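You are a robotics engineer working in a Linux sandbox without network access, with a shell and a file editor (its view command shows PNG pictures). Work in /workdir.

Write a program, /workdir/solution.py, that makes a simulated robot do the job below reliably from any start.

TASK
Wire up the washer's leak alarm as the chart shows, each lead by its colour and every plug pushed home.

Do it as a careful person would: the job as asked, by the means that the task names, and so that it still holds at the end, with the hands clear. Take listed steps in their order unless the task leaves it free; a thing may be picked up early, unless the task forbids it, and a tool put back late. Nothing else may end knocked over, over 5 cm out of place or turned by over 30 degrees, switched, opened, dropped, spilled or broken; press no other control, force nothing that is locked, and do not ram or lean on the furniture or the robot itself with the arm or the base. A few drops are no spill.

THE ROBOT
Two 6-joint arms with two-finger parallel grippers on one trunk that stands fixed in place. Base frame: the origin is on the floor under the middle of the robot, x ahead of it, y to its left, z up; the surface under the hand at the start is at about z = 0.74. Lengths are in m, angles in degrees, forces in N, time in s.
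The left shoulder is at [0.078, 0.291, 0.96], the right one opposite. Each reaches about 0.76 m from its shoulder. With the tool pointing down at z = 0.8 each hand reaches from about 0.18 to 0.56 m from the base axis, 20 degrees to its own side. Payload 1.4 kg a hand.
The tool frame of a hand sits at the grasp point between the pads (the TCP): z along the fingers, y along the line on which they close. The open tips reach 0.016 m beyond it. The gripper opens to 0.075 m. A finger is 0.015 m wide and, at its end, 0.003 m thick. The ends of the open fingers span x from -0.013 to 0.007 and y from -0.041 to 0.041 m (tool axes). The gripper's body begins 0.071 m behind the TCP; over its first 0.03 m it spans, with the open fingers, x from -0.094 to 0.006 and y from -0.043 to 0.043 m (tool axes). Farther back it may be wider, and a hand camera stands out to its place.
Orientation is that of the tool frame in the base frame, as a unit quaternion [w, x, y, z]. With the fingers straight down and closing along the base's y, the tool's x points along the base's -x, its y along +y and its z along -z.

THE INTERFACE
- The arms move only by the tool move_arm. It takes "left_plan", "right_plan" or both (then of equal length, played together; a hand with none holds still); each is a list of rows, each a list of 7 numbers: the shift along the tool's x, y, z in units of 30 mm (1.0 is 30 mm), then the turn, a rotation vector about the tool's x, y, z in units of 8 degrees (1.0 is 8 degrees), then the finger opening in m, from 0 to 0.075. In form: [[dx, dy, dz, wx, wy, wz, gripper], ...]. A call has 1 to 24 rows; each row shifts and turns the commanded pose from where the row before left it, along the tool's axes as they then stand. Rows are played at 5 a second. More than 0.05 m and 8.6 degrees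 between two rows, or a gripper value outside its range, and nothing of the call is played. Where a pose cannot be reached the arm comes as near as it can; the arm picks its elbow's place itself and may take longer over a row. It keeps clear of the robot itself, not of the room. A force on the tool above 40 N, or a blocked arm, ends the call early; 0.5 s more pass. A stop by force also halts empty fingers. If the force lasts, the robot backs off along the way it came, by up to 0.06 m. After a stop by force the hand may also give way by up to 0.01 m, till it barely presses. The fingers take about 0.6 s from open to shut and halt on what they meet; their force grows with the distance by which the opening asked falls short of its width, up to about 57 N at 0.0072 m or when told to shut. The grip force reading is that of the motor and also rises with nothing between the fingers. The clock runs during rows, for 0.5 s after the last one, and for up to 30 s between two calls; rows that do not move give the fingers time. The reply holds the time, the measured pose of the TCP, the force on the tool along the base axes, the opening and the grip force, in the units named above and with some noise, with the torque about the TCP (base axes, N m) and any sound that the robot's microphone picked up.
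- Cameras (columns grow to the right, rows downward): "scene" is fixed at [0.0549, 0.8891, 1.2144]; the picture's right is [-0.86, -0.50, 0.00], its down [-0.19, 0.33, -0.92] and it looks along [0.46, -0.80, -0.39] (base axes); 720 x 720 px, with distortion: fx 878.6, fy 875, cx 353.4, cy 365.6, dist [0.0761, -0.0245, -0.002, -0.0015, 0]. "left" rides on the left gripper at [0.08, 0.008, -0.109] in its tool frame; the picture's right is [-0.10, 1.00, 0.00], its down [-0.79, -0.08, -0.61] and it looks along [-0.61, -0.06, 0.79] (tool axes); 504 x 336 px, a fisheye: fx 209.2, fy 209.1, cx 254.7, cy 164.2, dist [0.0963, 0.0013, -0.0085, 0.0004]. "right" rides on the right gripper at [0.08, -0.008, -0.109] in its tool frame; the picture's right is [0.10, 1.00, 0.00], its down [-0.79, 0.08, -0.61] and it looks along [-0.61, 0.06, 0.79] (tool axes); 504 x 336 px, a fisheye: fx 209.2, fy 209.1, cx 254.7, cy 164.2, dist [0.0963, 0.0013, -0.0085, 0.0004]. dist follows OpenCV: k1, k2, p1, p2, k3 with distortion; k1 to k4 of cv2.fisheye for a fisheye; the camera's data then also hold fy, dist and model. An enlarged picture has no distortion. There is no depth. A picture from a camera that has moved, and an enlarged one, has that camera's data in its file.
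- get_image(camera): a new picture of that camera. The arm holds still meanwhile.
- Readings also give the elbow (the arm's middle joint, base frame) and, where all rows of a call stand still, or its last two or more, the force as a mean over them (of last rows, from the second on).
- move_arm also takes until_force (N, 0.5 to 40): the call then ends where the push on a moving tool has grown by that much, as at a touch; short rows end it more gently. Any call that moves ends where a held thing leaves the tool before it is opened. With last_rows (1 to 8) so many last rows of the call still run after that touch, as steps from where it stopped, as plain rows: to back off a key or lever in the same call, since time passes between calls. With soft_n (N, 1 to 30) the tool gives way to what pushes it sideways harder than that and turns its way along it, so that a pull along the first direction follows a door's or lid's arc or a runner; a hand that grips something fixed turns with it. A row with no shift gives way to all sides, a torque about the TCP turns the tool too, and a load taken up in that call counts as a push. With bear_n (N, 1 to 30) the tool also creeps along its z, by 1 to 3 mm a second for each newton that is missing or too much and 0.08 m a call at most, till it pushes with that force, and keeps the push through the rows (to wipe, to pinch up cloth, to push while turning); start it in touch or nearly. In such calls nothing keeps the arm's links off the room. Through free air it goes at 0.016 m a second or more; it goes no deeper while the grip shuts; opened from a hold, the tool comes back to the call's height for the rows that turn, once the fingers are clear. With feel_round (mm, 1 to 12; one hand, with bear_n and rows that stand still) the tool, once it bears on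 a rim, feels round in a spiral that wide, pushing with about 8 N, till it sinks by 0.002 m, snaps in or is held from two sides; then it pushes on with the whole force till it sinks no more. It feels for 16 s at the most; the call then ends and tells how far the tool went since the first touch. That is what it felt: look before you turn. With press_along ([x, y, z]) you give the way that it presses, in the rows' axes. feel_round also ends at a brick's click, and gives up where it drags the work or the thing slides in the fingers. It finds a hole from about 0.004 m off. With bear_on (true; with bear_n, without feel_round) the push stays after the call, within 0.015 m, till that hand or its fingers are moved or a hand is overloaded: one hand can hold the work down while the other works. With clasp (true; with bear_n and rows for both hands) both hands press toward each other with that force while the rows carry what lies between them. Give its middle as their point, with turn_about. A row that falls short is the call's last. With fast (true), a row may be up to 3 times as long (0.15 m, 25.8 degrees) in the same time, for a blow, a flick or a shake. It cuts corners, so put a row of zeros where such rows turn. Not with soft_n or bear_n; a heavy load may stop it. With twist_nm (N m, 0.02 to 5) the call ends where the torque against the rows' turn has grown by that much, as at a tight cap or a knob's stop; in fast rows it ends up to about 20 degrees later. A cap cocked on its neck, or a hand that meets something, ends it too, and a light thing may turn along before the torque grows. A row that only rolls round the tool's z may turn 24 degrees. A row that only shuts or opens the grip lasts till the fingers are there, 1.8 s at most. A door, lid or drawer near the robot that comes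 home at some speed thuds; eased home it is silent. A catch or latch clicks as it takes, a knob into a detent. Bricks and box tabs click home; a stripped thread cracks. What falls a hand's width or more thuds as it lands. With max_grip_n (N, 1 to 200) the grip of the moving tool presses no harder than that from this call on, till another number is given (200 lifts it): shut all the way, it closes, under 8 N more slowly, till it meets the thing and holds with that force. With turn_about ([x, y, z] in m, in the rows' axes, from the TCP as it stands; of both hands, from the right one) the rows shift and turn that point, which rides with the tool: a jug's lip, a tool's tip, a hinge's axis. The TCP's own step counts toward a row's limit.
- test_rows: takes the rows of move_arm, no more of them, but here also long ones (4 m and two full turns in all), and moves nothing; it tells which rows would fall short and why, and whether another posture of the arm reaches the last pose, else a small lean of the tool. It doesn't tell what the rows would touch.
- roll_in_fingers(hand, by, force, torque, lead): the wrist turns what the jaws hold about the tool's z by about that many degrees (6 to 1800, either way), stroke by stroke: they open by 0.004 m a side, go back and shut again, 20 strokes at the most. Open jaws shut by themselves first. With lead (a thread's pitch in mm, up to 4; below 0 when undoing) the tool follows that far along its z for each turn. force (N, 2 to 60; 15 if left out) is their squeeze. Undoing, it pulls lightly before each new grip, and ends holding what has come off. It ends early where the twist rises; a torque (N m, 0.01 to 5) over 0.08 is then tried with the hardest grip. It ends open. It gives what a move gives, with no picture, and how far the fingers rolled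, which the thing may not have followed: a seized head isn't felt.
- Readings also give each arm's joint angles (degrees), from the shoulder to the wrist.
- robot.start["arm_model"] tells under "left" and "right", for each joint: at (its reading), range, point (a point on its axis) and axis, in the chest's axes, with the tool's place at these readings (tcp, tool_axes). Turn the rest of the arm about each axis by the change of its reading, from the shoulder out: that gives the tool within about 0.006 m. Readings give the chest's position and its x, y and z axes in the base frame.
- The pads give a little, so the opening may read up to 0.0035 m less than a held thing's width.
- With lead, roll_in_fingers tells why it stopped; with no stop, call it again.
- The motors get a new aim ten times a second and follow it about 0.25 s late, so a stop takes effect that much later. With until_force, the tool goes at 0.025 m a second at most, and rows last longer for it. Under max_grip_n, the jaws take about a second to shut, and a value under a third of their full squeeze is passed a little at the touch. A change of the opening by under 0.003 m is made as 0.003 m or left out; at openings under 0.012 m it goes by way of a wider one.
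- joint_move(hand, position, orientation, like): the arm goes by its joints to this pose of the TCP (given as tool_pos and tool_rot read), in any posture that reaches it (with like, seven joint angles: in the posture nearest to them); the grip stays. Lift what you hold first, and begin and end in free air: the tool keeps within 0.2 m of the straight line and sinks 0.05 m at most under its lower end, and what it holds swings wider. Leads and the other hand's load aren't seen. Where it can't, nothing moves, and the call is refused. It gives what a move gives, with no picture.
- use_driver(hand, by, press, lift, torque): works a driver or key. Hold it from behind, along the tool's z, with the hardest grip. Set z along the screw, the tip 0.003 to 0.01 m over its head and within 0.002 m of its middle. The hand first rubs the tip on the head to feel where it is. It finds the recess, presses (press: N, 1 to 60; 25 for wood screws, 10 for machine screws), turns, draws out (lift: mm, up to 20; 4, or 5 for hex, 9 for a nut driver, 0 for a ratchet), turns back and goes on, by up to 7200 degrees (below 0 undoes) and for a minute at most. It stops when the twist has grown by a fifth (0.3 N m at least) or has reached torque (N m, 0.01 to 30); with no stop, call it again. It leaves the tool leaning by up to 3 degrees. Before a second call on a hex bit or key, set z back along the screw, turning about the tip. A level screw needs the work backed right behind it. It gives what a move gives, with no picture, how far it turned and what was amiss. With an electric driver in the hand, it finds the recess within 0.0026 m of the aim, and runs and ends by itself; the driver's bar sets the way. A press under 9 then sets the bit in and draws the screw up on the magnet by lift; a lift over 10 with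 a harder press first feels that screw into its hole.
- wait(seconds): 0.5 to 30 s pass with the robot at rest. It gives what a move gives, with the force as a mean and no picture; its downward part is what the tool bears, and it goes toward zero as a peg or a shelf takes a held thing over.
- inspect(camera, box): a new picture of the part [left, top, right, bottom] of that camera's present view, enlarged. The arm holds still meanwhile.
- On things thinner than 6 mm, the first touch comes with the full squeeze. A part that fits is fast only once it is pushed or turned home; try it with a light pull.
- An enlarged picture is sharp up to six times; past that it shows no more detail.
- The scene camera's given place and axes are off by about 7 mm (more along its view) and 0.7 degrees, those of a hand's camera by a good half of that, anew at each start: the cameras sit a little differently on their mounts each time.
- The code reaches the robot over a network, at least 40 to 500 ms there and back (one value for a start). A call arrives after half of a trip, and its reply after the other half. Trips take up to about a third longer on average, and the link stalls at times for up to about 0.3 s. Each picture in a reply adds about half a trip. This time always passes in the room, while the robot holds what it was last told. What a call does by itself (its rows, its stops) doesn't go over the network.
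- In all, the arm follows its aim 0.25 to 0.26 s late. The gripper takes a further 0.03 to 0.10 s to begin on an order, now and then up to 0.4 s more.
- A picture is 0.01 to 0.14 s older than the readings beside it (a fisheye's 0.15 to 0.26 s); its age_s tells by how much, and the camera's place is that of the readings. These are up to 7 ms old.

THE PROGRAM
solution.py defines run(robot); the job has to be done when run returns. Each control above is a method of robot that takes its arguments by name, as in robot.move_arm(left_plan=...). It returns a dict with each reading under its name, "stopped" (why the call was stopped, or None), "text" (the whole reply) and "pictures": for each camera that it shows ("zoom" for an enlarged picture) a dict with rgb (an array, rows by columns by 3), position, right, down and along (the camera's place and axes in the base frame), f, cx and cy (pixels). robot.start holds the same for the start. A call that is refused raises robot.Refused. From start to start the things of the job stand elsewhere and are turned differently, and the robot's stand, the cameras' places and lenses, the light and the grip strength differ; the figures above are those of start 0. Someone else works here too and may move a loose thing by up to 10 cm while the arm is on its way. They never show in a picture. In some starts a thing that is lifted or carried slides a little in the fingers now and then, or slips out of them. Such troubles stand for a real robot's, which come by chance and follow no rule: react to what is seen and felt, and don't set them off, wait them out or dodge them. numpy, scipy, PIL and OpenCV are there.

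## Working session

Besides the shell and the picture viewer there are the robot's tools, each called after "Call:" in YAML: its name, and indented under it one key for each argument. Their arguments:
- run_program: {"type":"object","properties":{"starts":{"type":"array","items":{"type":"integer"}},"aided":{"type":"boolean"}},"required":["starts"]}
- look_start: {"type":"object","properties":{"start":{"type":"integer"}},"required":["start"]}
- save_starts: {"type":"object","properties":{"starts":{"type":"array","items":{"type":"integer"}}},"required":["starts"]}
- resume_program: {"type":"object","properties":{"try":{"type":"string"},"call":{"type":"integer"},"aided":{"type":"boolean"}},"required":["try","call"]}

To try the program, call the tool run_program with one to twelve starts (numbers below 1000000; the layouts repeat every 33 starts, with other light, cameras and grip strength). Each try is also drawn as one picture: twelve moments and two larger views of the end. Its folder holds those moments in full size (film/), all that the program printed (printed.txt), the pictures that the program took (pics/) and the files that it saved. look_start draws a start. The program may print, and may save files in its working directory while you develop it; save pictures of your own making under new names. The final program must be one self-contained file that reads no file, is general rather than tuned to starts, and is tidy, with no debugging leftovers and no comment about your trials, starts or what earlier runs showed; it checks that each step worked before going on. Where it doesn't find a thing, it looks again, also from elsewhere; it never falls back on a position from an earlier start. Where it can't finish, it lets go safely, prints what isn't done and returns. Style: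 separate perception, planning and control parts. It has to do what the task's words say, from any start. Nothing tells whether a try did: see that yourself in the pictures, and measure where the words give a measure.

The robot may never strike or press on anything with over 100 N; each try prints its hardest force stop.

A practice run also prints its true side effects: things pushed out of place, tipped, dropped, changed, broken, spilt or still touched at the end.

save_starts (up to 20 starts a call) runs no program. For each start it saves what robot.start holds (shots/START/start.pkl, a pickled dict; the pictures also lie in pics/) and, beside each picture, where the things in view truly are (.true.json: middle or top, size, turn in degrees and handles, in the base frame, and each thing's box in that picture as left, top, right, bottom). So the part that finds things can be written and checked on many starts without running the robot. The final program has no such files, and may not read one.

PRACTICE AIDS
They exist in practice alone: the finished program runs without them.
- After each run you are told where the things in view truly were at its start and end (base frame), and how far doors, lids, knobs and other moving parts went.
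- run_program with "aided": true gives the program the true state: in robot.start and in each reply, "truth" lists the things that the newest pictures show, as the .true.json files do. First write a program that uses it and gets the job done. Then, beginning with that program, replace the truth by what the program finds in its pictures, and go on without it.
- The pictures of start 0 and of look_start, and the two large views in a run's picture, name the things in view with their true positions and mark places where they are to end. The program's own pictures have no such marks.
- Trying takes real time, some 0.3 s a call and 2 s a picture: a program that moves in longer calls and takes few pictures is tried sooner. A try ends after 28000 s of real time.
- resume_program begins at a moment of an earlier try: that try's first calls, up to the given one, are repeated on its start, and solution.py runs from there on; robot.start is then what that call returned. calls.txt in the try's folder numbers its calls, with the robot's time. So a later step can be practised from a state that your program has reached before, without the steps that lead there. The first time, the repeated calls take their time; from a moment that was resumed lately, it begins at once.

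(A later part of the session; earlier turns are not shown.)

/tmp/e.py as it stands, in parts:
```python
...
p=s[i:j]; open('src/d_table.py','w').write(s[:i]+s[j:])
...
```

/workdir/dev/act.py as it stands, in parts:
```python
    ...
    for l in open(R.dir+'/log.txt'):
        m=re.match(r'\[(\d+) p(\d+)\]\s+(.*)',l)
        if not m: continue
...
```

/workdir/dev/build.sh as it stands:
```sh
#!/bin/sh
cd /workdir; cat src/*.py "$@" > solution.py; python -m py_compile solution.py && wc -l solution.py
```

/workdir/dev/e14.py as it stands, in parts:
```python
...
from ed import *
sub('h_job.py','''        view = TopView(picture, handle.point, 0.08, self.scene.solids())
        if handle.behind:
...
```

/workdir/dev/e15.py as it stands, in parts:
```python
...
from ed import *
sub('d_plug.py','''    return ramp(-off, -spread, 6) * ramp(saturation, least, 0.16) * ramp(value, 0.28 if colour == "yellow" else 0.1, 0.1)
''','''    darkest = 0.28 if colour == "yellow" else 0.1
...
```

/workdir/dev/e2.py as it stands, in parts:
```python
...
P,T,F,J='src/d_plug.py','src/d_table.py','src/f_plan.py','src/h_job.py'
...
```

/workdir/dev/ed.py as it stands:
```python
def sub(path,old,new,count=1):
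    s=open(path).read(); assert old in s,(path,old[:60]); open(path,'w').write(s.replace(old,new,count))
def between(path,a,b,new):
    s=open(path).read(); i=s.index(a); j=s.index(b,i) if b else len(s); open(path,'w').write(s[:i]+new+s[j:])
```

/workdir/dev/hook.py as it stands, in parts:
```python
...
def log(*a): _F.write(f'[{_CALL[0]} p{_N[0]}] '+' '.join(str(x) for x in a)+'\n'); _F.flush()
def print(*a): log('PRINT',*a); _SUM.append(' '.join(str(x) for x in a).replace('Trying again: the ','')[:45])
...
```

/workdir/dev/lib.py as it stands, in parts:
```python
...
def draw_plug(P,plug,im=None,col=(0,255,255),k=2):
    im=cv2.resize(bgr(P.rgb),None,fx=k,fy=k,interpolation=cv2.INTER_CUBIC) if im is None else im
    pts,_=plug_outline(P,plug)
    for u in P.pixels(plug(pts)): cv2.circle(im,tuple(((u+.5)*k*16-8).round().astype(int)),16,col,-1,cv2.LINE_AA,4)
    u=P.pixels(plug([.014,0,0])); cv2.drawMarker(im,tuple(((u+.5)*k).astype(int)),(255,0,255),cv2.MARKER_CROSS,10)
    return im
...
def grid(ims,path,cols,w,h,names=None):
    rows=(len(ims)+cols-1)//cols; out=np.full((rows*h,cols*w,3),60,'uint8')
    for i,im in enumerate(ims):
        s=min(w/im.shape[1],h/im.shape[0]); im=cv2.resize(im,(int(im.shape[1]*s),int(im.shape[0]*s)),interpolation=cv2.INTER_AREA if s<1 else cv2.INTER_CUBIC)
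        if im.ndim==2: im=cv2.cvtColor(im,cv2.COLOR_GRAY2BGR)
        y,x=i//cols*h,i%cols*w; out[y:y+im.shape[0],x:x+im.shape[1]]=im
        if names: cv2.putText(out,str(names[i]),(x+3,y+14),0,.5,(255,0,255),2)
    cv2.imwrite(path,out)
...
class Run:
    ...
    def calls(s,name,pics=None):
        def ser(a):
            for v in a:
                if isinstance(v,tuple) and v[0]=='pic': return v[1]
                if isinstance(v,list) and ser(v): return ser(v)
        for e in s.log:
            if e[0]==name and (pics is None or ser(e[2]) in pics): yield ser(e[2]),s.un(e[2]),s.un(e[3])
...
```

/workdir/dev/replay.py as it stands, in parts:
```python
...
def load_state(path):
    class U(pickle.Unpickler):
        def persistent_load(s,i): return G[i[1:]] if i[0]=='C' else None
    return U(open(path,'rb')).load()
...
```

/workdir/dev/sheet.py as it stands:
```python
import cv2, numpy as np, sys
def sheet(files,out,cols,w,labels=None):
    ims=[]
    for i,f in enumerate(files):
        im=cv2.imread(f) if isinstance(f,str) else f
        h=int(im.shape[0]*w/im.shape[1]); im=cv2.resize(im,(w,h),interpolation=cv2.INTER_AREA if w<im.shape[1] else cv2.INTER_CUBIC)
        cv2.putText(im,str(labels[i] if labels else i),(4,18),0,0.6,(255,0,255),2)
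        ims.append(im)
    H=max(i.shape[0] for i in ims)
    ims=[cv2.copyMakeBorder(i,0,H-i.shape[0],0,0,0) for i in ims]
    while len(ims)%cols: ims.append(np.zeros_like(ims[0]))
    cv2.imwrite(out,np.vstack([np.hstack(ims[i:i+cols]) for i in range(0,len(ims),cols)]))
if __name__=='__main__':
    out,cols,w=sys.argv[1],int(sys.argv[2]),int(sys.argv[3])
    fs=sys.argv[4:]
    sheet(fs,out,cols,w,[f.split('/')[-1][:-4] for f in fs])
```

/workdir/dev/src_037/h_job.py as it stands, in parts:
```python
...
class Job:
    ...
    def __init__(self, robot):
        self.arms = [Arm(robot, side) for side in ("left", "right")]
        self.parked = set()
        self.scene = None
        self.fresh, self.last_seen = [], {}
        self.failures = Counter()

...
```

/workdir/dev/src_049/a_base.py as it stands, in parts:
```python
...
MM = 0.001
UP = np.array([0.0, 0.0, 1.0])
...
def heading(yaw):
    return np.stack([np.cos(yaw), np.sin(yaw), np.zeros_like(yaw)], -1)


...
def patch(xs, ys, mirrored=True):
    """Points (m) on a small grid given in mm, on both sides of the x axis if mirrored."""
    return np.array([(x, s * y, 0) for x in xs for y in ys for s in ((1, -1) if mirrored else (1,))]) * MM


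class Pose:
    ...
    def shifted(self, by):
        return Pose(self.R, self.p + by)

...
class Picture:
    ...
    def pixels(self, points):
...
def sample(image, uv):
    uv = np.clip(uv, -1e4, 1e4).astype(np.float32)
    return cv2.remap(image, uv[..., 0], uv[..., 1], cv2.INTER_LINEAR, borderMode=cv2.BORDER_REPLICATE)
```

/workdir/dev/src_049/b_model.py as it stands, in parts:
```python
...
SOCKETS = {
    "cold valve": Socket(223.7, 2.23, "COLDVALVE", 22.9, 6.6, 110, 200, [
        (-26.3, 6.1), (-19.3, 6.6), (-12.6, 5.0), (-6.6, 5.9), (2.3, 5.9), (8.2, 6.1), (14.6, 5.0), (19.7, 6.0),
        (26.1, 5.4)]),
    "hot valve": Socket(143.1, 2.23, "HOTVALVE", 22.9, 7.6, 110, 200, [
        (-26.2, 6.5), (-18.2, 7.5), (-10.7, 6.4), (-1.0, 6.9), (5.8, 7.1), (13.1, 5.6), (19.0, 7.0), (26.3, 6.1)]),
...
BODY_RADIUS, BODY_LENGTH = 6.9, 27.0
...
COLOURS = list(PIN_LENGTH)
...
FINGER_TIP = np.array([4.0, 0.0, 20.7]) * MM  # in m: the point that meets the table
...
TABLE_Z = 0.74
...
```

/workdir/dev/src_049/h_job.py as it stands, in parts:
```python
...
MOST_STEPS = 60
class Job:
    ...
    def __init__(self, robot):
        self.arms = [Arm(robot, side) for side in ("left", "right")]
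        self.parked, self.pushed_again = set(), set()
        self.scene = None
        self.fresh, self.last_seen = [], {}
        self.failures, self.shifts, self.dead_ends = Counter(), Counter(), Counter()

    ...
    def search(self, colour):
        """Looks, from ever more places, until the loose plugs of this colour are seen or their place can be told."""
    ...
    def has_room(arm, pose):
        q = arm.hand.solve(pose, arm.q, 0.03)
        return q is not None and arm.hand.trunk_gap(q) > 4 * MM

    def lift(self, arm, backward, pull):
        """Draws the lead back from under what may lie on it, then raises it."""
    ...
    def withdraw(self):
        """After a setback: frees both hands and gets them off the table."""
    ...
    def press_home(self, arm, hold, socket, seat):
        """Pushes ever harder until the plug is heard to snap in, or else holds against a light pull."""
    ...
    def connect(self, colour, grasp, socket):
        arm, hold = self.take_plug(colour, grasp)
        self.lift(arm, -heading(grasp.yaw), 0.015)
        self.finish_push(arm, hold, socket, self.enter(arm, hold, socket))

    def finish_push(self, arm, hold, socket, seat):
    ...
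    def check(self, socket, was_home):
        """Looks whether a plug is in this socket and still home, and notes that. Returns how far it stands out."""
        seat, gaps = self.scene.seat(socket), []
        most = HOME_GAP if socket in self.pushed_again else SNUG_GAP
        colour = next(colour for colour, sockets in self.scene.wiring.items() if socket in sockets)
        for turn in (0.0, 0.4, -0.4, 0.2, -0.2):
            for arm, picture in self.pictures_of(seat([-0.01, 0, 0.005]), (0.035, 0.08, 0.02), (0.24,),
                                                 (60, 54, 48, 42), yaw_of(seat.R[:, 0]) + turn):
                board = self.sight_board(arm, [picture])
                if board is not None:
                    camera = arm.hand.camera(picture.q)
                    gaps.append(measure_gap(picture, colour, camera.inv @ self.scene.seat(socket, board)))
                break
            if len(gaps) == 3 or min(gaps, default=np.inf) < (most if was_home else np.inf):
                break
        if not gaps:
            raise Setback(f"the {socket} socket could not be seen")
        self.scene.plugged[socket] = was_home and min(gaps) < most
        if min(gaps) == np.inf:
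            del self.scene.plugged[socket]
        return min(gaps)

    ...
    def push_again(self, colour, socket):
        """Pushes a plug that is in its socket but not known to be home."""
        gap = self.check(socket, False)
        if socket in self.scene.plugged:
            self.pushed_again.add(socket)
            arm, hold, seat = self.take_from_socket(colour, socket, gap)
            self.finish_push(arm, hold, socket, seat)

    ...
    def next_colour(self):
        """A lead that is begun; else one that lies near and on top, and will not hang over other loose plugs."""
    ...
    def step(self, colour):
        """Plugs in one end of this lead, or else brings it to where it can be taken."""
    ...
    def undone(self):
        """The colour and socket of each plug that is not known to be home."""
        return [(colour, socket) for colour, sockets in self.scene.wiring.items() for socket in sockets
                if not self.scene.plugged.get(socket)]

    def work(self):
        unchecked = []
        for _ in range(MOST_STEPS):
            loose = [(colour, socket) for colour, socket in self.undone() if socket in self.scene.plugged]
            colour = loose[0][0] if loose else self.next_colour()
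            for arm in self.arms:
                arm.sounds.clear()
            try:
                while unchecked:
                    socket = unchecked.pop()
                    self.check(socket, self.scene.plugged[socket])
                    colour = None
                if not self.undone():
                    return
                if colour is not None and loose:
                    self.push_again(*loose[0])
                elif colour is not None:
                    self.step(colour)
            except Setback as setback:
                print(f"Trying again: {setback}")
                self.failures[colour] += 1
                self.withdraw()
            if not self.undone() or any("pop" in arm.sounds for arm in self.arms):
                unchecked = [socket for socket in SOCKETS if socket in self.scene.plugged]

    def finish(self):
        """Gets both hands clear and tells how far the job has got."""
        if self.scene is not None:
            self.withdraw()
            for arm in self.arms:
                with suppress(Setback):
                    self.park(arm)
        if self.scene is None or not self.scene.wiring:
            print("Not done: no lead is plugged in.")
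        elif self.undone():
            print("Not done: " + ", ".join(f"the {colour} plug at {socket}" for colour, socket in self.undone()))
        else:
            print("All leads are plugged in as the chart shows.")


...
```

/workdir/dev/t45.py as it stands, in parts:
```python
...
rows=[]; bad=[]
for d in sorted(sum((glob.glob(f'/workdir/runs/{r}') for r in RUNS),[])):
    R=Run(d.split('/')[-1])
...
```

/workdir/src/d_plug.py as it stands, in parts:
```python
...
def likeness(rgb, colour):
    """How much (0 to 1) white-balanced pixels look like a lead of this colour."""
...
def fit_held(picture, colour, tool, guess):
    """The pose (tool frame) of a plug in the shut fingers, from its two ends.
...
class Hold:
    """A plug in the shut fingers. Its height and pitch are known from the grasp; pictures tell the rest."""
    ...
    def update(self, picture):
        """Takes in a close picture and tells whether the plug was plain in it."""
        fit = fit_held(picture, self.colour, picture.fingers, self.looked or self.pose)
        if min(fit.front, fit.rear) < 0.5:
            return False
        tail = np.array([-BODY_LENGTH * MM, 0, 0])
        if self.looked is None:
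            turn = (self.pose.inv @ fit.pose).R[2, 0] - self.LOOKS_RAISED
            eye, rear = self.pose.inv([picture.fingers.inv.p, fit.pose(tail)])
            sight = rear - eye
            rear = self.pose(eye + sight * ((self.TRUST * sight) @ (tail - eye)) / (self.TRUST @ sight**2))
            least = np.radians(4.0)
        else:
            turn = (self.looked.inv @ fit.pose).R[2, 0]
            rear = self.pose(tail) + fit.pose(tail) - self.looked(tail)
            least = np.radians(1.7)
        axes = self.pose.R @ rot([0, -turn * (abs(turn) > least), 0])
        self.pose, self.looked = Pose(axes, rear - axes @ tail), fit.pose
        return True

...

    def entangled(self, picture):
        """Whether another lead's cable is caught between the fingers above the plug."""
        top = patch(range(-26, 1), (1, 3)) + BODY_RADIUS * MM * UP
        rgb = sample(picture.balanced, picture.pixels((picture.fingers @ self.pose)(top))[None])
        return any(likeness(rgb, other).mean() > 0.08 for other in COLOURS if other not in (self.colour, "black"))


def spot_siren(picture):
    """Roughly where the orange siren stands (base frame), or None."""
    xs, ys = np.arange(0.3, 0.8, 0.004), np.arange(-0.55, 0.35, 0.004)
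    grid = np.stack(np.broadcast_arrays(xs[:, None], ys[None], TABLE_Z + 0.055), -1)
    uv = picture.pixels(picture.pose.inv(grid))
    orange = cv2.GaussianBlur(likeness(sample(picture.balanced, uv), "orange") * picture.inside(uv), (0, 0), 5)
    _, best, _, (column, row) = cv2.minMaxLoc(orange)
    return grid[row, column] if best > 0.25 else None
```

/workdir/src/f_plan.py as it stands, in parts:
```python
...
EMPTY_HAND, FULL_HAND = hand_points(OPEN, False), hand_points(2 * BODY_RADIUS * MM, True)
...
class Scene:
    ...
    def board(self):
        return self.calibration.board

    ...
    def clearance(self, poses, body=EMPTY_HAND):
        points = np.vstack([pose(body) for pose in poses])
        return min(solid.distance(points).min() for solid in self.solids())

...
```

```bash
cd /workdir; cat > dev/t48.py <<'E'
import sys; RUN=sys.argv[1]; NS=[int(x) for x in sys.argv[2:]]
exec(open('/workdir/dev/lib.py').read())
R=Run(RUN); ims=[]; names=[]
for n,a,r in R.calls('fit_held',NS):
    P=a[0]; ims.append(draw_plug(P,a[2]@r['pose'],k=1)[::-1,::-1].copy()); names.append(n)
grid(ims,'view/a.png',4,450,450,names)
E
python dev/t48.py 049_start33 130 131 133 139 141 143 145 204; sed -n 384,394p runs/049_start33/calls.txt | cut -c1-200
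```

```text
384 539.3 s move_arm
385 539.4 s inspect
386 539.8 s inspect
387 542.4 s move_arm
388 543.6 s move_arm
389 544.8 s move_arm
390 546.3 s move_arm
391 549.1 s move_arm
392 551.8 s move_arm
393 551.9 s inspect
394 554.7 s move_arm
```

View /workdir/view/a.png

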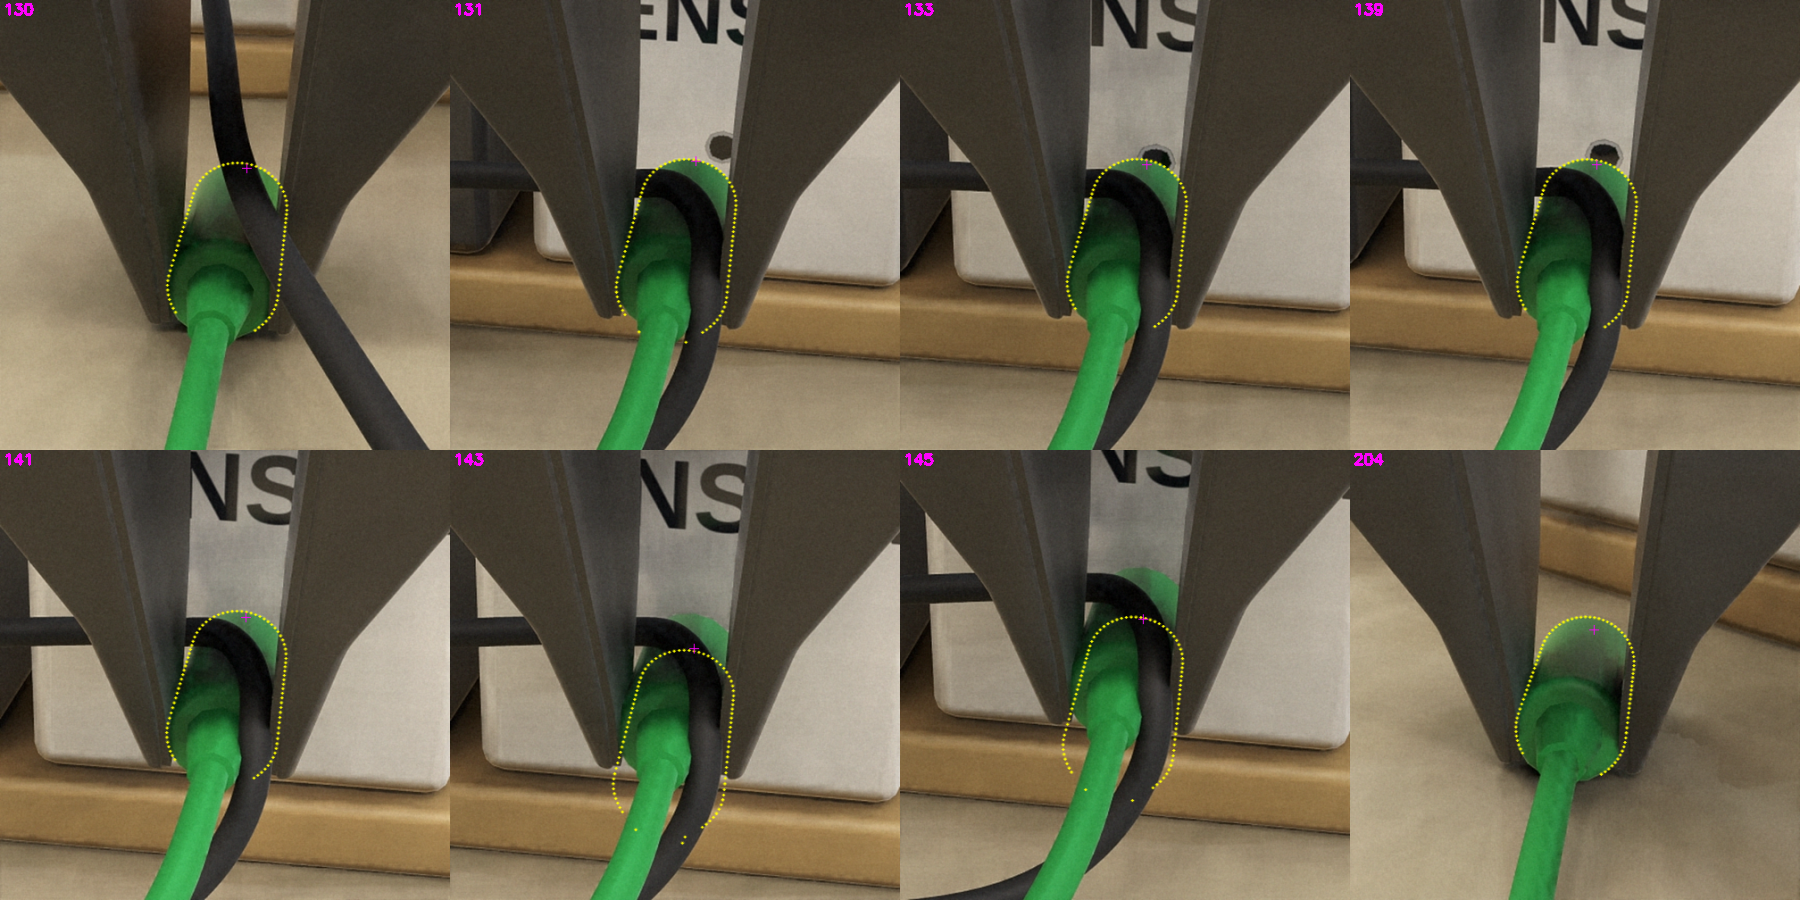

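```bash
cd /workdir; cat dev/pics.py; python dev/pics.py 049_start33 127 128 129 205 206; sed -n 283,286p runs/049_start33/log.txt | cut -c1-200; ls runs/049_start33/*.pkl | head -30; cat dev/replay.py
```

```text
exec(open('/workdir/dev/lib.py').read())
R=Run(sys.argv[1]); ns=[int(a) for a in sys.argv[2:]]
c=min(len(ns),5 if len(ns)>8 else 4); w=1600//max(c,3)
grid([up(R.pic(n)) for n in ns],'view/a.png',c,w,w,ns)
[335 p125]   measure_gap -0.3
[337 p126]   survey [ 0.38 -0.03] gre 0.406,-0.029 -4 s1.26 c0.00; gre 0.437,0.066 -8 s1.14 c0.22
[339 p127]   survey [ 0.35 -0.08] gre 0.409,-0.029 -4 s1.31 c0.00; gre 0.429,0.070 -4 s0.99 c0.25; gre 0.451,0.061 -16 s0.95 c0.24
[339 p127] connect ===== green -> sensor right [ 0.409 -0.029] yaw -4 tilt 30 behind 0.000
runs/049_start33/log.pkl
runs/049_start33/state1013step.pkl
runs/049_start33/state1044step.pkl
runs/049_start33/state104press_home.pkl
runs/049_start33/state1057step.pkl
runs/049_start33/state1069step.pkl
runs/049_start33/state1097step.pkl
runs/049_start33/state111step.pkl
runs/049_start33/state1124step.pkl
runs/049_start33/state1149step.pkl
runs/049_start33/state1186step.pkl
runs/049_start33/state1200step.pkl
runs/049_start33/state1225step.pkl
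runs/049_start33/state1235step.pkl
runs/049_start33/state1245step.pkl
runs/049_start33/state126enter.pkl
runs/049_start33/state1276step.pkl
runs/049_start33/state1288step.pkl
runs/049_start33/state152press_home.pkl
runs/049_start33/state159step.pkl
runs/049_start33/state172enter.pkl
runs/049_start33/state204press_home.pkl
runs/049_start33/state211step.pkl
runs/049_start33/state238step.pkl
runs/049_start33/state24step.pkl
runs/049_start33/state252enter.pkl
runs/049_start33/state274press_home.pkl
runs/049_start33/state290step.pkl
runs/049_start33/state302enter.pkl
runs/049_start33/state325press_home.pkl
# offline replay of planning at logged steps.  usage: replay.py RUN...
exec(open('/workdir/dev/lib.py').read())
G=globals()
def load_state(path):
    class U(pickle.Unpickler):
        def persistent_load(s,i): return G[i[1:]] if i[0]=='C' else None
    return U(open(path,'rb')).load()
def situations(run):
    R=Run(run); views=[(R.meta[n][1],a) for n,a,_ in R.calls('__init__') if a[3]>.1]
    acts=[(int(m[1]),m[2]) for l in open(R.dir+'/log.txt') if (m:=re.match(r'\[(\d+) p\d+\]\s+((?:connect|shift) =====.*|PRINT.*can(?:not)? be taken)',l))]
    steps=sorted(int(re.search(r'state(\d+)',f)[1]) for f in glob.glob(R.dir+'/state*step.pkl'))
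    for c,t in acts:
        s=max(k for k in steps if k<=c); J,(colour,)=load_state(f'{R.dir}/state{s}step.pkl')
        J.scene.__dict__.setdefault('missed_places',[])
        first=s if s!=steps[0] else 0
        J.scene.views=[TopView(*a[1:]) for k,a in views if first<=k<=c][::-1]
        J.fresh=[p for v in J.scene.views for col in COLOURS for p in v.plugs(col)]; J.scene.__dict__.setdefault('overlaps',set())
        yield c,t,J,colour
def g_(g): return f'{g.hand.side[0]} {g.handle.point[:2].round(2)} y{np.degrees(wrap(g.yaw)):.0f} t{np.degrees(g.tilt):.0f} b{g.handle.behind:.2f}'
if __name__=='__main__' and sys.argv[0].endswith('replay.py'):
  for run in sys.argv[1:]:
    for c,t,J,colour in situations(run.replace('_','_start')):
        if t.startswith('conn'): continue
        plugs=J.plugs(colour); S=J.scene
        plan=S.plan_connection(plugs,.06)
        if plan: new=f'CON {g_(plan[0])} {plan[1]} x{S.crossing([p for p in plugs if p.middle is plan[0].handle.point][0],plugs,plan[1]):.1f}'
        else:
            sh=S.plan_shift([best_traced(p,J.fresh) for p in plugs]); new='NONE' if sh is None else f'SHIFT {g_(sh[0])} > {sh[2][:2].round(2)}'
        print(run,c,t[:5],colour[:3],' '.join(f'{S.trouble(p._replace(),body_of(p)):.2f}' for p in plugs),new)
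```

View /workdir/view/a.png

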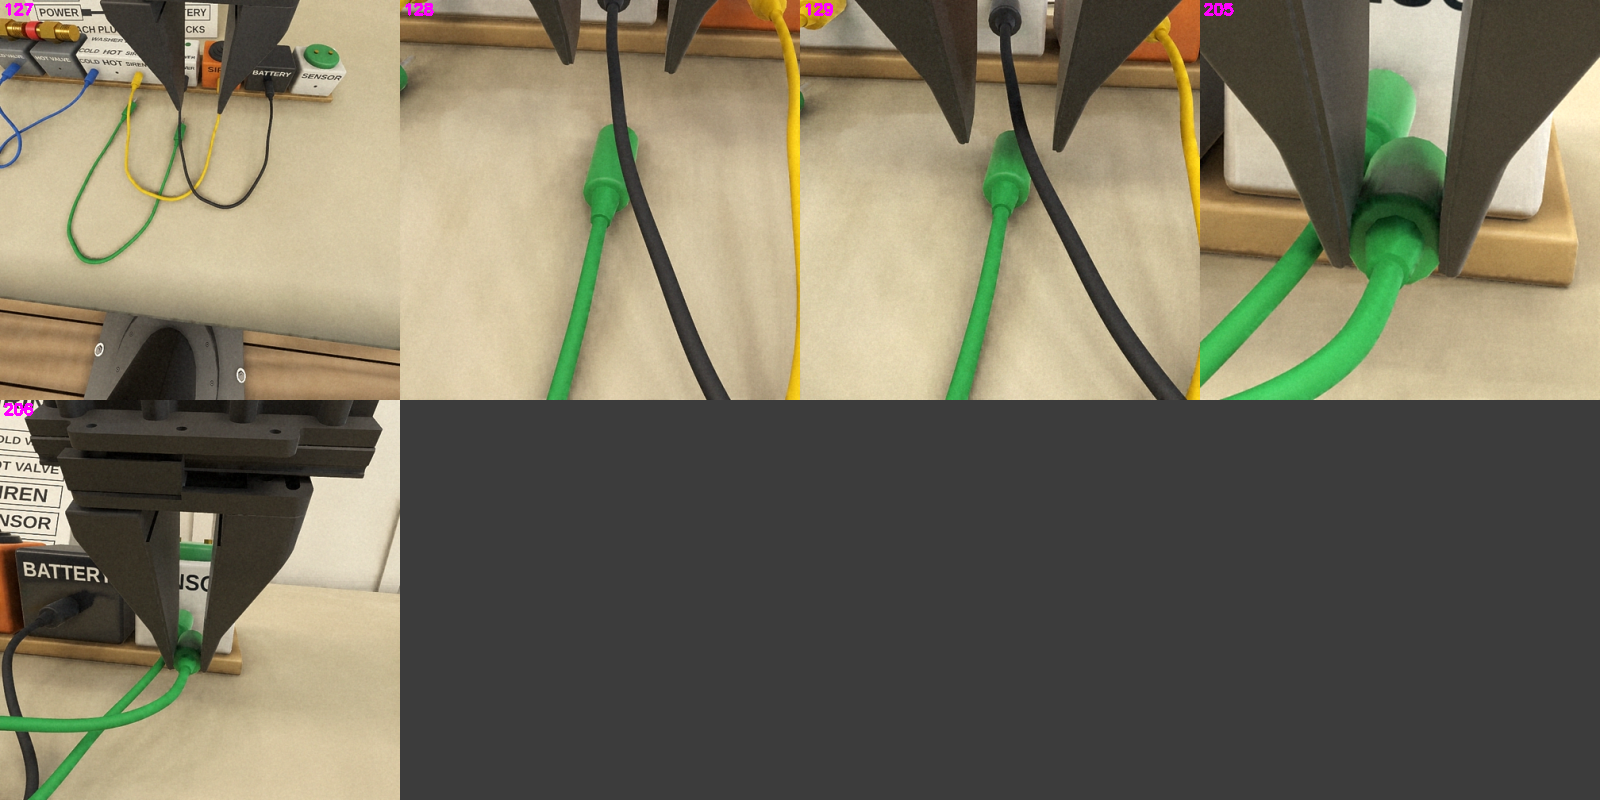

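```bash
cd /workdir; cat > dev/t49.py <<'E'
import sys; RUNS=sys.argv[1:]
exec(open('/workdir/dev/lib.py').read())
rows=[]
for d in sorted(sum((glob.glob(f'/workdir/runs/{r}') for r in RUNS),[])):
    R=Run(d.split('/')[-1])
    firsts=[]; L=open(d+'/log.txt').read().split('\n')
    for a,b in zip(L,L[1:]):
        if 'grip w' in a and 'fit_held' in b: firsts.append(int(re.search(r' p(\d+)\]',b)[1]))
    for n,a,r in R.calls('fit_held',firsts):
        P,col=a[0],a[1]
        if col=='black': continue
        pose=a[2]@(r['pose'] if min(r['front'],r['rear'])>=.5 else a[3])
        def blk(pts):
            rgb=sample(P.balanced,P.pixels(pose(pts))[None]); v=rgb.max(-1)/255
            return float((likeness(rgb,'black')*(1-likeness(rgb,col))).mean())
        ang=np.radians(np.arange(-40,41,10))
        top=lambda xs:np.array([(x,6.9*np.sin(t),6.9*np.cos(t)) for x in xs for t in ang])*MM
        rows.append((blk(top(np.arange(-5,-.9,1))),blk(top(np.arange(-26,-.9,1))),blk(patch((3,6,9,12),(0,1.5,3))+7*MM*UP),d[-11:],n,col,P,pose))
rows.sort(key=lambda r:-r[0]); print(len(rows),np.percentile([r[0] for r in rows],[50,90,95,99]))
for r in rows[:12]: print(np.round(r[:3],2),r[3:6])
grid([draw_plug(r[6],r[7],k=1)[::-1,::-1].copy() for r in rows[:12]],'view/a.png',6,300,300,[f'{r[3]} {r[4]}' for r in rows[:12]])
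E
python dev/t49.py '04[2359]*'
```

```text
88 [0.     0.0287 0.0479 0.125 ]
[0.47 0.55 0.58] ('049_start33', 130, 'green')
[0.07 0.42 0.  ] ('049_start42', 15, 'blue')
[0.05 0.02 0.  ] ('049_start33', 27, 'blue')
[0.05 0.07 0.  ] ('049_start28', 101, 'green')
[0.05 0.31 0.  ] ('049_start28', 55, 'blue')
[0.04 0.08 0.  ] ('049_start41', 107, 'blue')
[0.04 0.3  0.  ] ('049_start42', 33, 'blue')
[0.03 0.44 0.13] ('049_start40', 86, 'green')
[0.03 0.34 0.  ] ('049_start42', 16, 'blue')
[0.03 0.01 0.  ] ('049_start64', 82, 'blue')
[0.02 0.34 0.  ] ('049_start28', 78, 'blue')
[0.02 0.   0.  ] ('049_start65', 35, 'blue')
```

View /workdir/view/a.png

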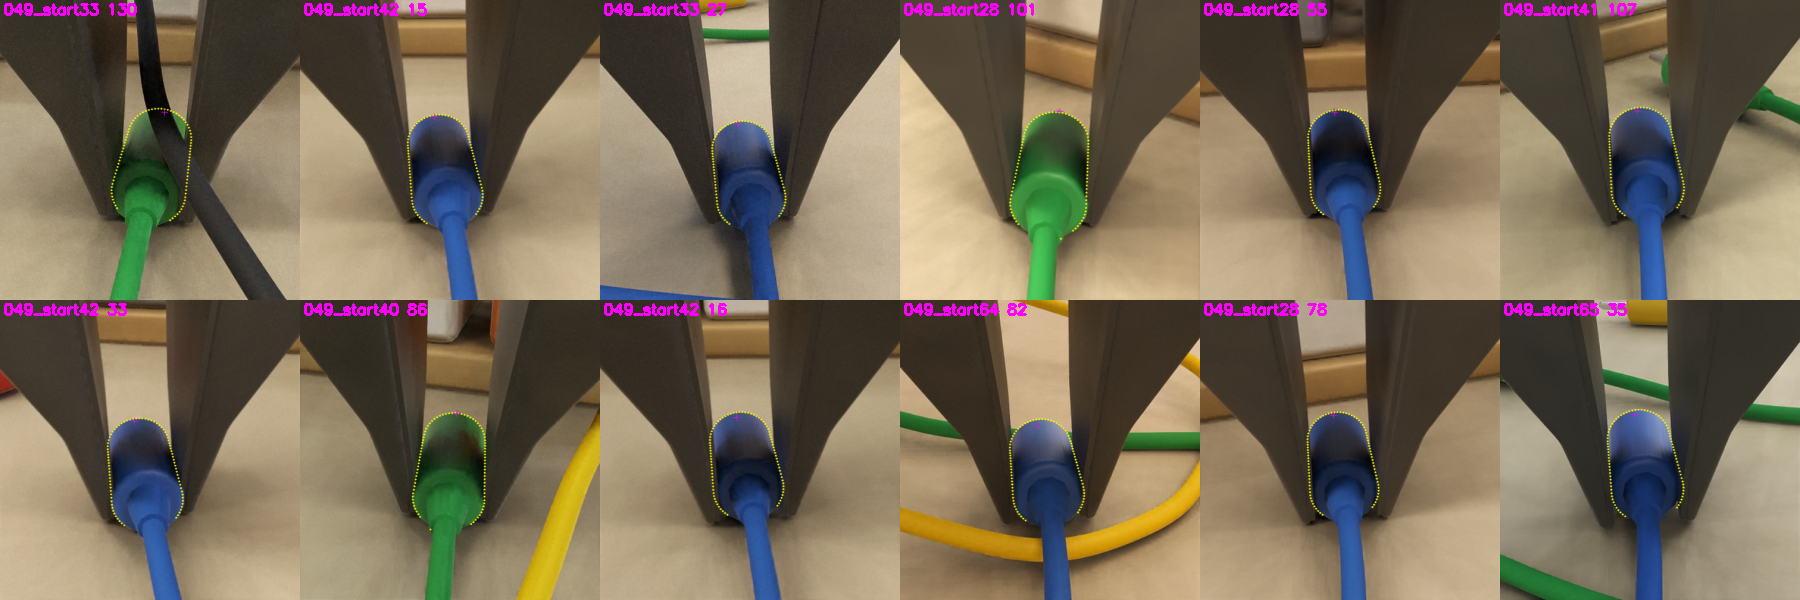

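```bash
cd /workdir; python - <<'E'
s=open('dev/t49.py').read()
s=s.replace("L=open(d+'/log.txt').read().split('\\n')","L=[l for l in open(d+'/log.txt') if 'grip w' in l or 'fit_held' in l]")
open('dev/t49.py','w').write(s)
E
python dev/t49.py '04[2359]*' '039*'; cat > dev/t50.py <<'E'
exec(open('/workdir/dev/replay.py').read())
import glob
f=[f for f in glob.glob('/workdir/runs/049_start33/state3*press_home.pkl')]; print(f)
J,(arm,hold,socket,seat)=load_state('/workdir/runs/049_start33/state380press_home.pkl')
pose, back = arm.pose, -J.scene.board.R[:, 0]
J.scene.plugged.pop(socket,None)
drop = pose(FINGER_TIP)[2] - TABLE_Z - 0.002
for distance in np.arange(0, 0.2, 0.02):
    over = pose.shifted(distance * back)
    print(round(distance,2),round(drop,3),round(J.scene.clearance([over, over.shifted(-drop * UP)], FULL_HAND),3),J.has_room(arm,over),J.has_room(arm,over.shifted(-drop*UP)))
E
python dev/t50.py
```

```text
337 [0.     0.0121 0.0343 0.0743]
[0.47 0.55 0.58] ('049_start33', 130, 'green')
[0.18 0.46 0.  ] ('043_start17', 119, 'green')
[0.13 0.29 0.  ] ('/042_start3', 166, 'blue')
[0.07 0.46 0.  ] ('045_start26', 90, 'green')
[0.07 0.42 0.  ] ('049_start42', 15, 'blue')
[0.07 0.27 0.  ] ('043_start24', 83, 'blue')
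[0.07 0.19 0.  ] ('039_start10', 39, 'blue')
[0.07 0.22 0.  ] ('043_start22', 68, 'blue')
[0.06 0.49 0.  ] ('045_start26', 14, 'blue')
[0.06 0.36 0.  ] ('043_start17', 14, 'blue')
[0.05 0.02 0.  ] ('049_start33', 27, 'blue')
[0.05 0.07 0.  ] ('049_start28', 101, 'green')
['/workdir/runs/049_start33/state380press_home.pkl', '/workdir/runs/049_start33/state325press_home.pkl']
0.0 0.029 -0.003 True True
0.02 0.029 0.011 True True
0.04 0.029 0.031 True True
0.06 0.029 0.051 True True
0.08 0.029 0.071 True True
0.1 0.029 0.087 True True
0.12 0.029 0.1 True True
0.14 0.029 0.114 True False
0.16 0.029 0.13 False False
0.18 0.029 0.147 False False
```

```bash
cd /workdir; cat > dev/t51.py <<'E'
import re,glob,numpy as np
for d in sorted(glob.glob('/workdir/runs/04[2359]*')):
    L=[l for l in open(d+'/log.txt') if 'grip w' in l or 'fit_held' in l or ' hold [' in l]
    for z,a,b in zip(L,L[1:],L[2:]):
        if 'fit_held' in a and 'grip w' not in z:
            mv=np.array(re.search(r'moved \[(.*?)\]',b)[1].split(),float); q=re.search(r'q (\S+ \S+ \S+)',a)[1]
            if np.linalg.norm(mv)>2.0: print(d[-11:],a[:12],mv,q)
E
python dev/t51.py
```

```text
/042_start4 [546 p203]   [1.4 0.1 2.1] 0.59 1.00 0.68
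/042_start4 [552 p205]   [-0.9 -0.  -3. ] 1.00 1.00 0.66
043_start19 [541 p197]   [ 0.5 -0.   4.1] 0.93 1.00 0.83
043_start19 [557 p203]   [ 0.5 -0.2  5.8] 1.00 1.00 0.60
043_start19 [579 p211]   [ 1.3 -0.   2.4] 0.83 1.00 0.65
043_start22 [602 p234]   [-0.1  0.1 -3.9] 1.00 0.87 0.65
043_start22 [614 p238]   [ 0.  -0.2  2.9] 1.00 1.00 0.65
043_start22 [619 p240]   [ 0.1  0.1 -2.9] 1.00 0.81 0.70
049_start28 [561 p202]   [-0.8  0.3 -3. ] 0.50 0.75 0.46
049_start28 [667 p244]   [ 0.5 -0.2  3.5] 0.72 1.00 0.57
049_start33 [382 p143]   [-2.4 -0.1 -4.8] 0.62 1.00 0.41
049_start33 [656 p243]   [0.2 0.2 2.6] 1.00 1.00 0.69
049_start34 [573 p208]   [-2.2  0.1 -0.5] 1.00 1.00 0.45
049_start42 [552 p192]   [1.7 0.2 2.2] 0.53 1.00 0.68
049_start42 [558 p194]   [-1.2 -0.1 -3.7] 1.00 1.00 0.60
049_start64 [584 p202]   [ 0.5 -0.1  2.4] 1.00 1.00 0.67
```

```bash
cd /workdir; cat > dev/e16.py <<'E'
import sys; sys.path.insert(0,'/workdir/dev')
from ed import *
between('d_plug.py','    def entangled','def spot_siren','''    def entangled(self, picture):
        """Whether another lead's cable is caught between the fingers above the plug."""
        def share(colour, places):
            top = (picture.fingers @ self.pose)(patch(places, (1, 3)) + BODY_RADIUS * MM * UP)
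            return likeness(sample(picture.balanced, picture.pixels(top)[None]), colour).mean()

        def caught(colour):
            if colour == "black":  # the rear of the plug is dark anyway, in the fingers' shade
                return min(share(colour, range(-5, 0)), share(colour, range(3, 13))) > 0.2
            return share(colour, range(-26, 1)) > 0.08

        return any(caught(other) for other in COLOURS if other != self.colour)


''')
sub('d_plug.py','''        """Takes in a close picture and tells whether the plug was plain in it."""
        fit = fit_held(picture, self.colour, picture.fingers, self.looked or self.pose)
        if min(fit.front, fit.rear) < 0.5:
            return False
        tail = np.array([-BODY_LENGTH * MM, 0, 0])
''','''        """Takes in a close picture if the plug is plain in it; a slip is believed only from a very plain one."""
        fit = fit_held(picture, self.colour, picture.fingers, self.looked or self.pose)
        slipped = self.looked is not None and np.linalg.norm(fit.pose.p - self.looked.p) > 2 * MM
        if min(fit.front, fit.rear) < (0.7 if slipped else 0.5):
            return
        tail = np.array([-BODY_LENGTH * MM, 0, 0])
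''')
sub('d_plug.py','''fit.pose
        return True
''','''fit.pose
''')
sub('h_job.py','''        self.parked, self.pushed_again = set(), set()
''','''        self.parked = set()
        self.doubtful, self.pushed_again = set(), set()  # sockets
''')
sub('h_job.py','''        self.lift(arm, -heading(grasp.yaw), 0.015)
''','''        self.lift(arm, -heading(grasp.yaw), 0.015)
        self.doubtful.add(socket)
''')
sub('h_job.py','''        self.scene.plugged[socket] = was_home and min(gaps) < most
''','''        self.doubtful.discard(socket)
        self.scene.plugged[socket] = was_home and min(gaps) < most
''')
between('h_job.py','    def work(self):','    def finish(self):','''    def settle_doubts(self):
        for socket in [socket for socket in SOCKETS if socket in self.doubtful]:
            with suppress(Setback):
                self.check(socket, self.scene.plugged.get(socket, False))
        self.doubtful.clear()

    def work(self):
        for _ in range(MOST_STEPS):
            loose = [(colour, socket) for colour, socket in self.undone() if socket in self.scene.plugged]
            colour = loose[0][0] if loose else self.next_colour()
            for arm in self.arms:
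                arm.sounds.clear()
            try:
                if loose:
                    self.push_again(*loose[0])
                else:
                    self.step(colour)
            except Setback as setback:
                print(f"Trying again: {setback}")
                self.withdraw()
                self.failures[colour] += 1
                if self.failures[colour] % 3 == 0:
                    self.doubtful.update(self.scene.wiring[colour])
            if not self.undone() or any("pop" in arm.sounds for arm in self.arms):
                self.doubtful.update(self.scene.plugged)
            self.settle_doubts()
            if not self.undone():
                return

''')
E
(cd src && python ../dev/e16.py); grep -n "\.update(picture)" src/*.py; cat > dev/t52.py <<'E'
import sys; RUNS=sys.argv[1:]
exec(open('/workdir/dev/lib.py').read())
k=0
for d in sorted(sum((glob.glob(f'/workdir/runs/{r}') for r in RUNS),[])):
    R=Run(d.split('/')[-1])
    firsts=[]; L=[l for l in open(d+'/log.txt') if 'grip w' in l or 'fit_held' in l]
    for a,b in zip(L,L[1:]):
        if 'grip w' in a and 'fit_held' in b: firsts.append(int(re.search(r' p(\d+)\]',b)[1]))
    for n,a,r in R.calls('fit_held',firsts):
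        H=Hold(a[1],r['pose'] if min(r['front'],r['rear'])>=.5 else a[3]); k+=1
        if H.entangled(a[0]): print(d[-11:],n,a[1])
print(k)
E
python dev/t52.py '04[2359]*'; for r in 34 40 64; do echo; grep "=====\|PRINT\|ROBOT" runs/049_start$r/log.txt | grep -A30 -m1 "shift ===== \(black\|red\)" | cut -c1-170 | sed 's/===== //'; done
```

```text
src/h_job.py:296:        hold.update(picture)
043_start22 282 black
043_start22 286 black
043_start22 305 black
049_start33 130 green
363

[434 p164] shift black right [ 0.648 -0.298] yaw 6 tilt 37 behind 0.050 TO  [ 0.565 -0.374] yaw 6  plug [ 0.61 -0.38]
[436 p165] PRINT Trying again: no room for the fingers at the black lead
[438 p166] shift black right [ 0.586 -0.26 ] yaw -1 tilt 15 behind 0.150 TO  [ 0.373 -0.473] yaw -4  plug [ 0.49 -0.38]
[440 p167] PRINT Trying again: the black lead is not where it was seen
[442 p168] shift black right [ 0.656 -0.21 ] yaw 53 tilt 37 behind 0.060 TO  [ 0.354 -0.277] yaw 53  plug [ 0.41 -0.29]
[444 p169] PRINT Trying again: a place is out of the right arm's reach
[446 p170] shift black right [ 0.665 -0.209] yaw 46 tilt 37 behind 0.050 TO  [ 0.565 -0.374] yaw 46  plug [ 0.61 -0.38]
[457 p172] PRINT Trying again: the right arm did not get where it was sent
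[462 p173] shift black right [ 0.578 -0.35 ] yaw 12 tilt 15 behind 0.140 TO  [ 0.386 -0.439] yaw 23  plug [ 0.51 -0.38]
[480 p176] connect black -> controller power right [ 0.505 -0.399] yaw -16 tilt 30 behind 0.000
[543 p201] shift black right [ 0.401 -0.221] yaw -44 tilt 15 behind 0.040 TO  [ 0.371 -0.124] yaw -14  plug [ 0.41 -0.12]
[560 p204] connect black -> battery right [ 0.414 -0.134] yaw -12 tilt 30 behind 0.000
[622 p228] PRINT All leads are plugged in as the chart shows.

[340 p121] shift red left [0.557 0.513] yaw -25 tilt 37 behind 0.250 TO [ 0.303 -0.177] yaw -94  plug [0.45 0.02]
[353 p123] PRINT Trying again: the fingers did not get a clean hold
[358 p124] shift red left [0.523 0.498] yaw 69 tilt 15 behind 0.170 TO [0.375 0.634] yaw 9  plug [0.52 0.54]
[360 p125] PRINT Trying again: no room for the fingers at the red lead
[365 p127] shift black right [ 0.658 -0.316] yaw 11 tilt 37 behind 0.060 TO  [ 0.581 -0.286] yaw 11  plug [ 0.64 -0.27]
[382 p130] connect black -> battery right [ 0.638 -0.28 ] yaw 12 tilt 30 behind 0.000
[435 p151] shift black left [ 0.466 -0.144] yaw -68 tilt 37 behind 0.000 TO [ 0.396 -0.118] yaw -8  plug [ 0.4  -0.12]
[446 p154] PRINT Trying again: the fingers did not get a clean hold
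[452 p155] shift black left [ 0.471 -0.147] yaw -64 tilt 37 behind 0.000 TO [ 0.396 -0.118] yaw -4  plug [ 0.4  -0.12]
[473 p158] connect black -> controller power left [ 0.401 -0.131] yaw -60 tilt 30 behind 0.000
[513 p173] shift red left [0.557 0.492] yaw -36 tilt 37 behind 0.130 TO [0.381 0.578] yaw -24  plug [0.5  0.53]
[529 p176] connect red -> controller hot left [0.489 0.553] yaw 8 tilt 30 behind 0.000
[570 p191] connect red -> hot valve left [0.44  0.411] yaw 40 tilt 30 behind 0.000
[633 p217] PRINT All leads are plugged in as the chart shows.

[389 p139] shift red left [0.609 0.459] yaw 4 tilt 30 behind 0.100 TO [0.395 0.449] yaw 4  plug [0.49 0.46]
[407 p142] connect red -> controller hot left [0.494 0.46 ] yaw 4 tilt 30 behind 0.000
[475 p169] shift red left [0.457 0.305] yaw 32 tilt 30 behind 0.050 TO [0.389 0.209] yaw 2  plug [0.44 0.21]
[491 p172] connect red -> hot valve left [0.442 0.218] yaw 20 tilt 30 behind 0.000
[538 p188] connect black -> controller power right [ 0.644 -0.333] yaw 36 tilt 30 behind 0.000
[601 p209]   ROBOT move_arm stopped in row 13 (right hand): the held thing left the tool; the commanded pose is now th []
[602 p210] PRINT Trying again: the black plug is no longer properly held
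[609 p212] connect black -> controller power right [ 0.475 -0.286] yaw -48 tilt 30 behind 0.000
[675 p235] connect black -> battery right [ 0.463 -0.067] yaw -60 tilt 30 behind 0.000
[701 p240] PRINT Trying again: the fingers did not get a clean hold
[706 p241] shift black left [ 0.462 -0.078] yaw -68 tilt 30 behind 0.000 TO [ 0.343 -0.126] yaw -8  plug [ 0.34 -0.13]
[731 p246] connect black -> battery right [ 0.343 -0.131] yaw -60 tilt 30 behind 0.000
[798 p272] PRINT All leads are plugged in as the chart shows.
```

```bash
cd /workdir; cat dev/x_res.py dev/x_cfg.py; ls runs/049_start33/state3*
```

```text
def run(robot):
    J,a=restore(STATE,_Robot(robot))
    J.__dict__.setdefault('dead_ends',Counter()); J.__dict__.setdefault('pushed_again',set())
    global MOST_STEPS
    MOST_STEPS=STEPS
    try:
        for arm in J.arms: arm.note(robot.start)
        PRE(J); J.work(); J.finish()
    except BaseException: builtins.print(traceback.format_exc()[-900:]); log(traceback.format_exc())
    pickle.dump((None,_LOG,J.scene.calibration.state),open('log.pkl','wb'))
    builtins.print('pushes',' '.join(p for p in _PUSH if '!' in p),'home',sum(J.scene.plugged.values()),'|',' | '.join(_SUM)[:400])
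STATE='/workdir/runs/045_start28/state476step.pkl'; STEPS=12
def PRE(J): J.dead_ends['black']=3
runs/049_start33/state302enter.pkl
runs/049_start33/state325press_home.pkl
runs/049_start33/state335step.pkl
runs/049_start33/state349enter.pkl
runs/049_start33/state35enter.pkl
runs/049_start33/state380press_home.pkl
runs/049_start33/state390step.pkl
```

```bash
cd /workdir; cat > dev/x_cfg.py <<'E'
STATE='/workdir/runs/049_start33/state390step.pkl'; STEPS=2
def PRE(J): J.doubtful={'sensor'}; J.settle_doubts()
E
dev/build.sh dev/hook.py dev/x_res.py dev/x_cfg.py
```

```text
2395 solution.py
```

Call:
resume_program:
  try: "049_start33"
  call: 390

```text
start 33: the program ran to its end; ended at 696 s after 97 calls; force stops 0; side effects: none; picture: runs/050_start33/film.png
truly, at the start (base frame, m): blue lead middle [0.24, 0.174, 0.743]; blue plug middle [0.358, 0.201, 0.747], turned -99.0 degrees; blue plug middle [0.343, 0.111, 0.747], turned -99.0 degrees; red lead middle [0.402, 0.45, 0.743]; red plug middle [0.523, 0.459, 0.747], turned -108.0 degrees; red plug middle [0.494, 0.372, 0.747], turned -108.0 degrees; yellow lead middle [0.26, -0.032, 0.744]; yellow plug middle [0.369, 0.02, 0.747], turned -83.0 degrees; yellow plug middle [0.374, -0.065, 0.747], turned -85.0 degrees; green lead middle [0.307, 0.041, 0.743]; green plug middle [0.433, 0.065, 0.747], turned -103.0 degrees; green plug middle [0.398, -0.027, 0.747], turned -96.0 degrees; black lead middle [0.562, -0.363, 0.743]; black plug middle [0.661, -0.297, 0.747], turned -79.0 degrees; black plug middle [0.678, -0.388, 0.747], turned -79.0 degrees
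truly, at the end (base frame, m): blue lead middle [0.385, 0.212, 0.761]; blue plug middle [0.474, 0.136, 0.778], turned -90.0 degrees; blue plug middle [0.474, 0.282, 0.778], turned -90.0 degrees; red lead middle [0.402, 0.45, 0.743]; red plug middle [0.523, 0.459, 0.747], turned -108.0 degrees; red plug middle [0.494, 0.372, 0.747], turned -108.0 degrees; yellow lead middle [0.367, -0.016, 0.758]; yellow plug middle [0.474, 0.056, 0.778], turned -90.0 degrees; yellow plug middle [0.474, -0.087, 0.778], turned -90.0 degrees; green lead middle [0.384, -0.112, 0.762]; green plug middle [0.474, 0.016, 0.778], turned -90.0 degrees; green plug middle [0.474, -0.243, 0.778], turned -90.0 degrees; black lead middle [0.392, -0.144, 0.771]; black plug middle [0.471, -0.025, 0.778], turned -87.0 degrees; black plug middle [0.472, -0.165, 0.778], turned -90.0 degrees
pushes 20!, 20!, 20!, 20!, home 8 | again sensor | Not done: the red plug at controller hot, the
```

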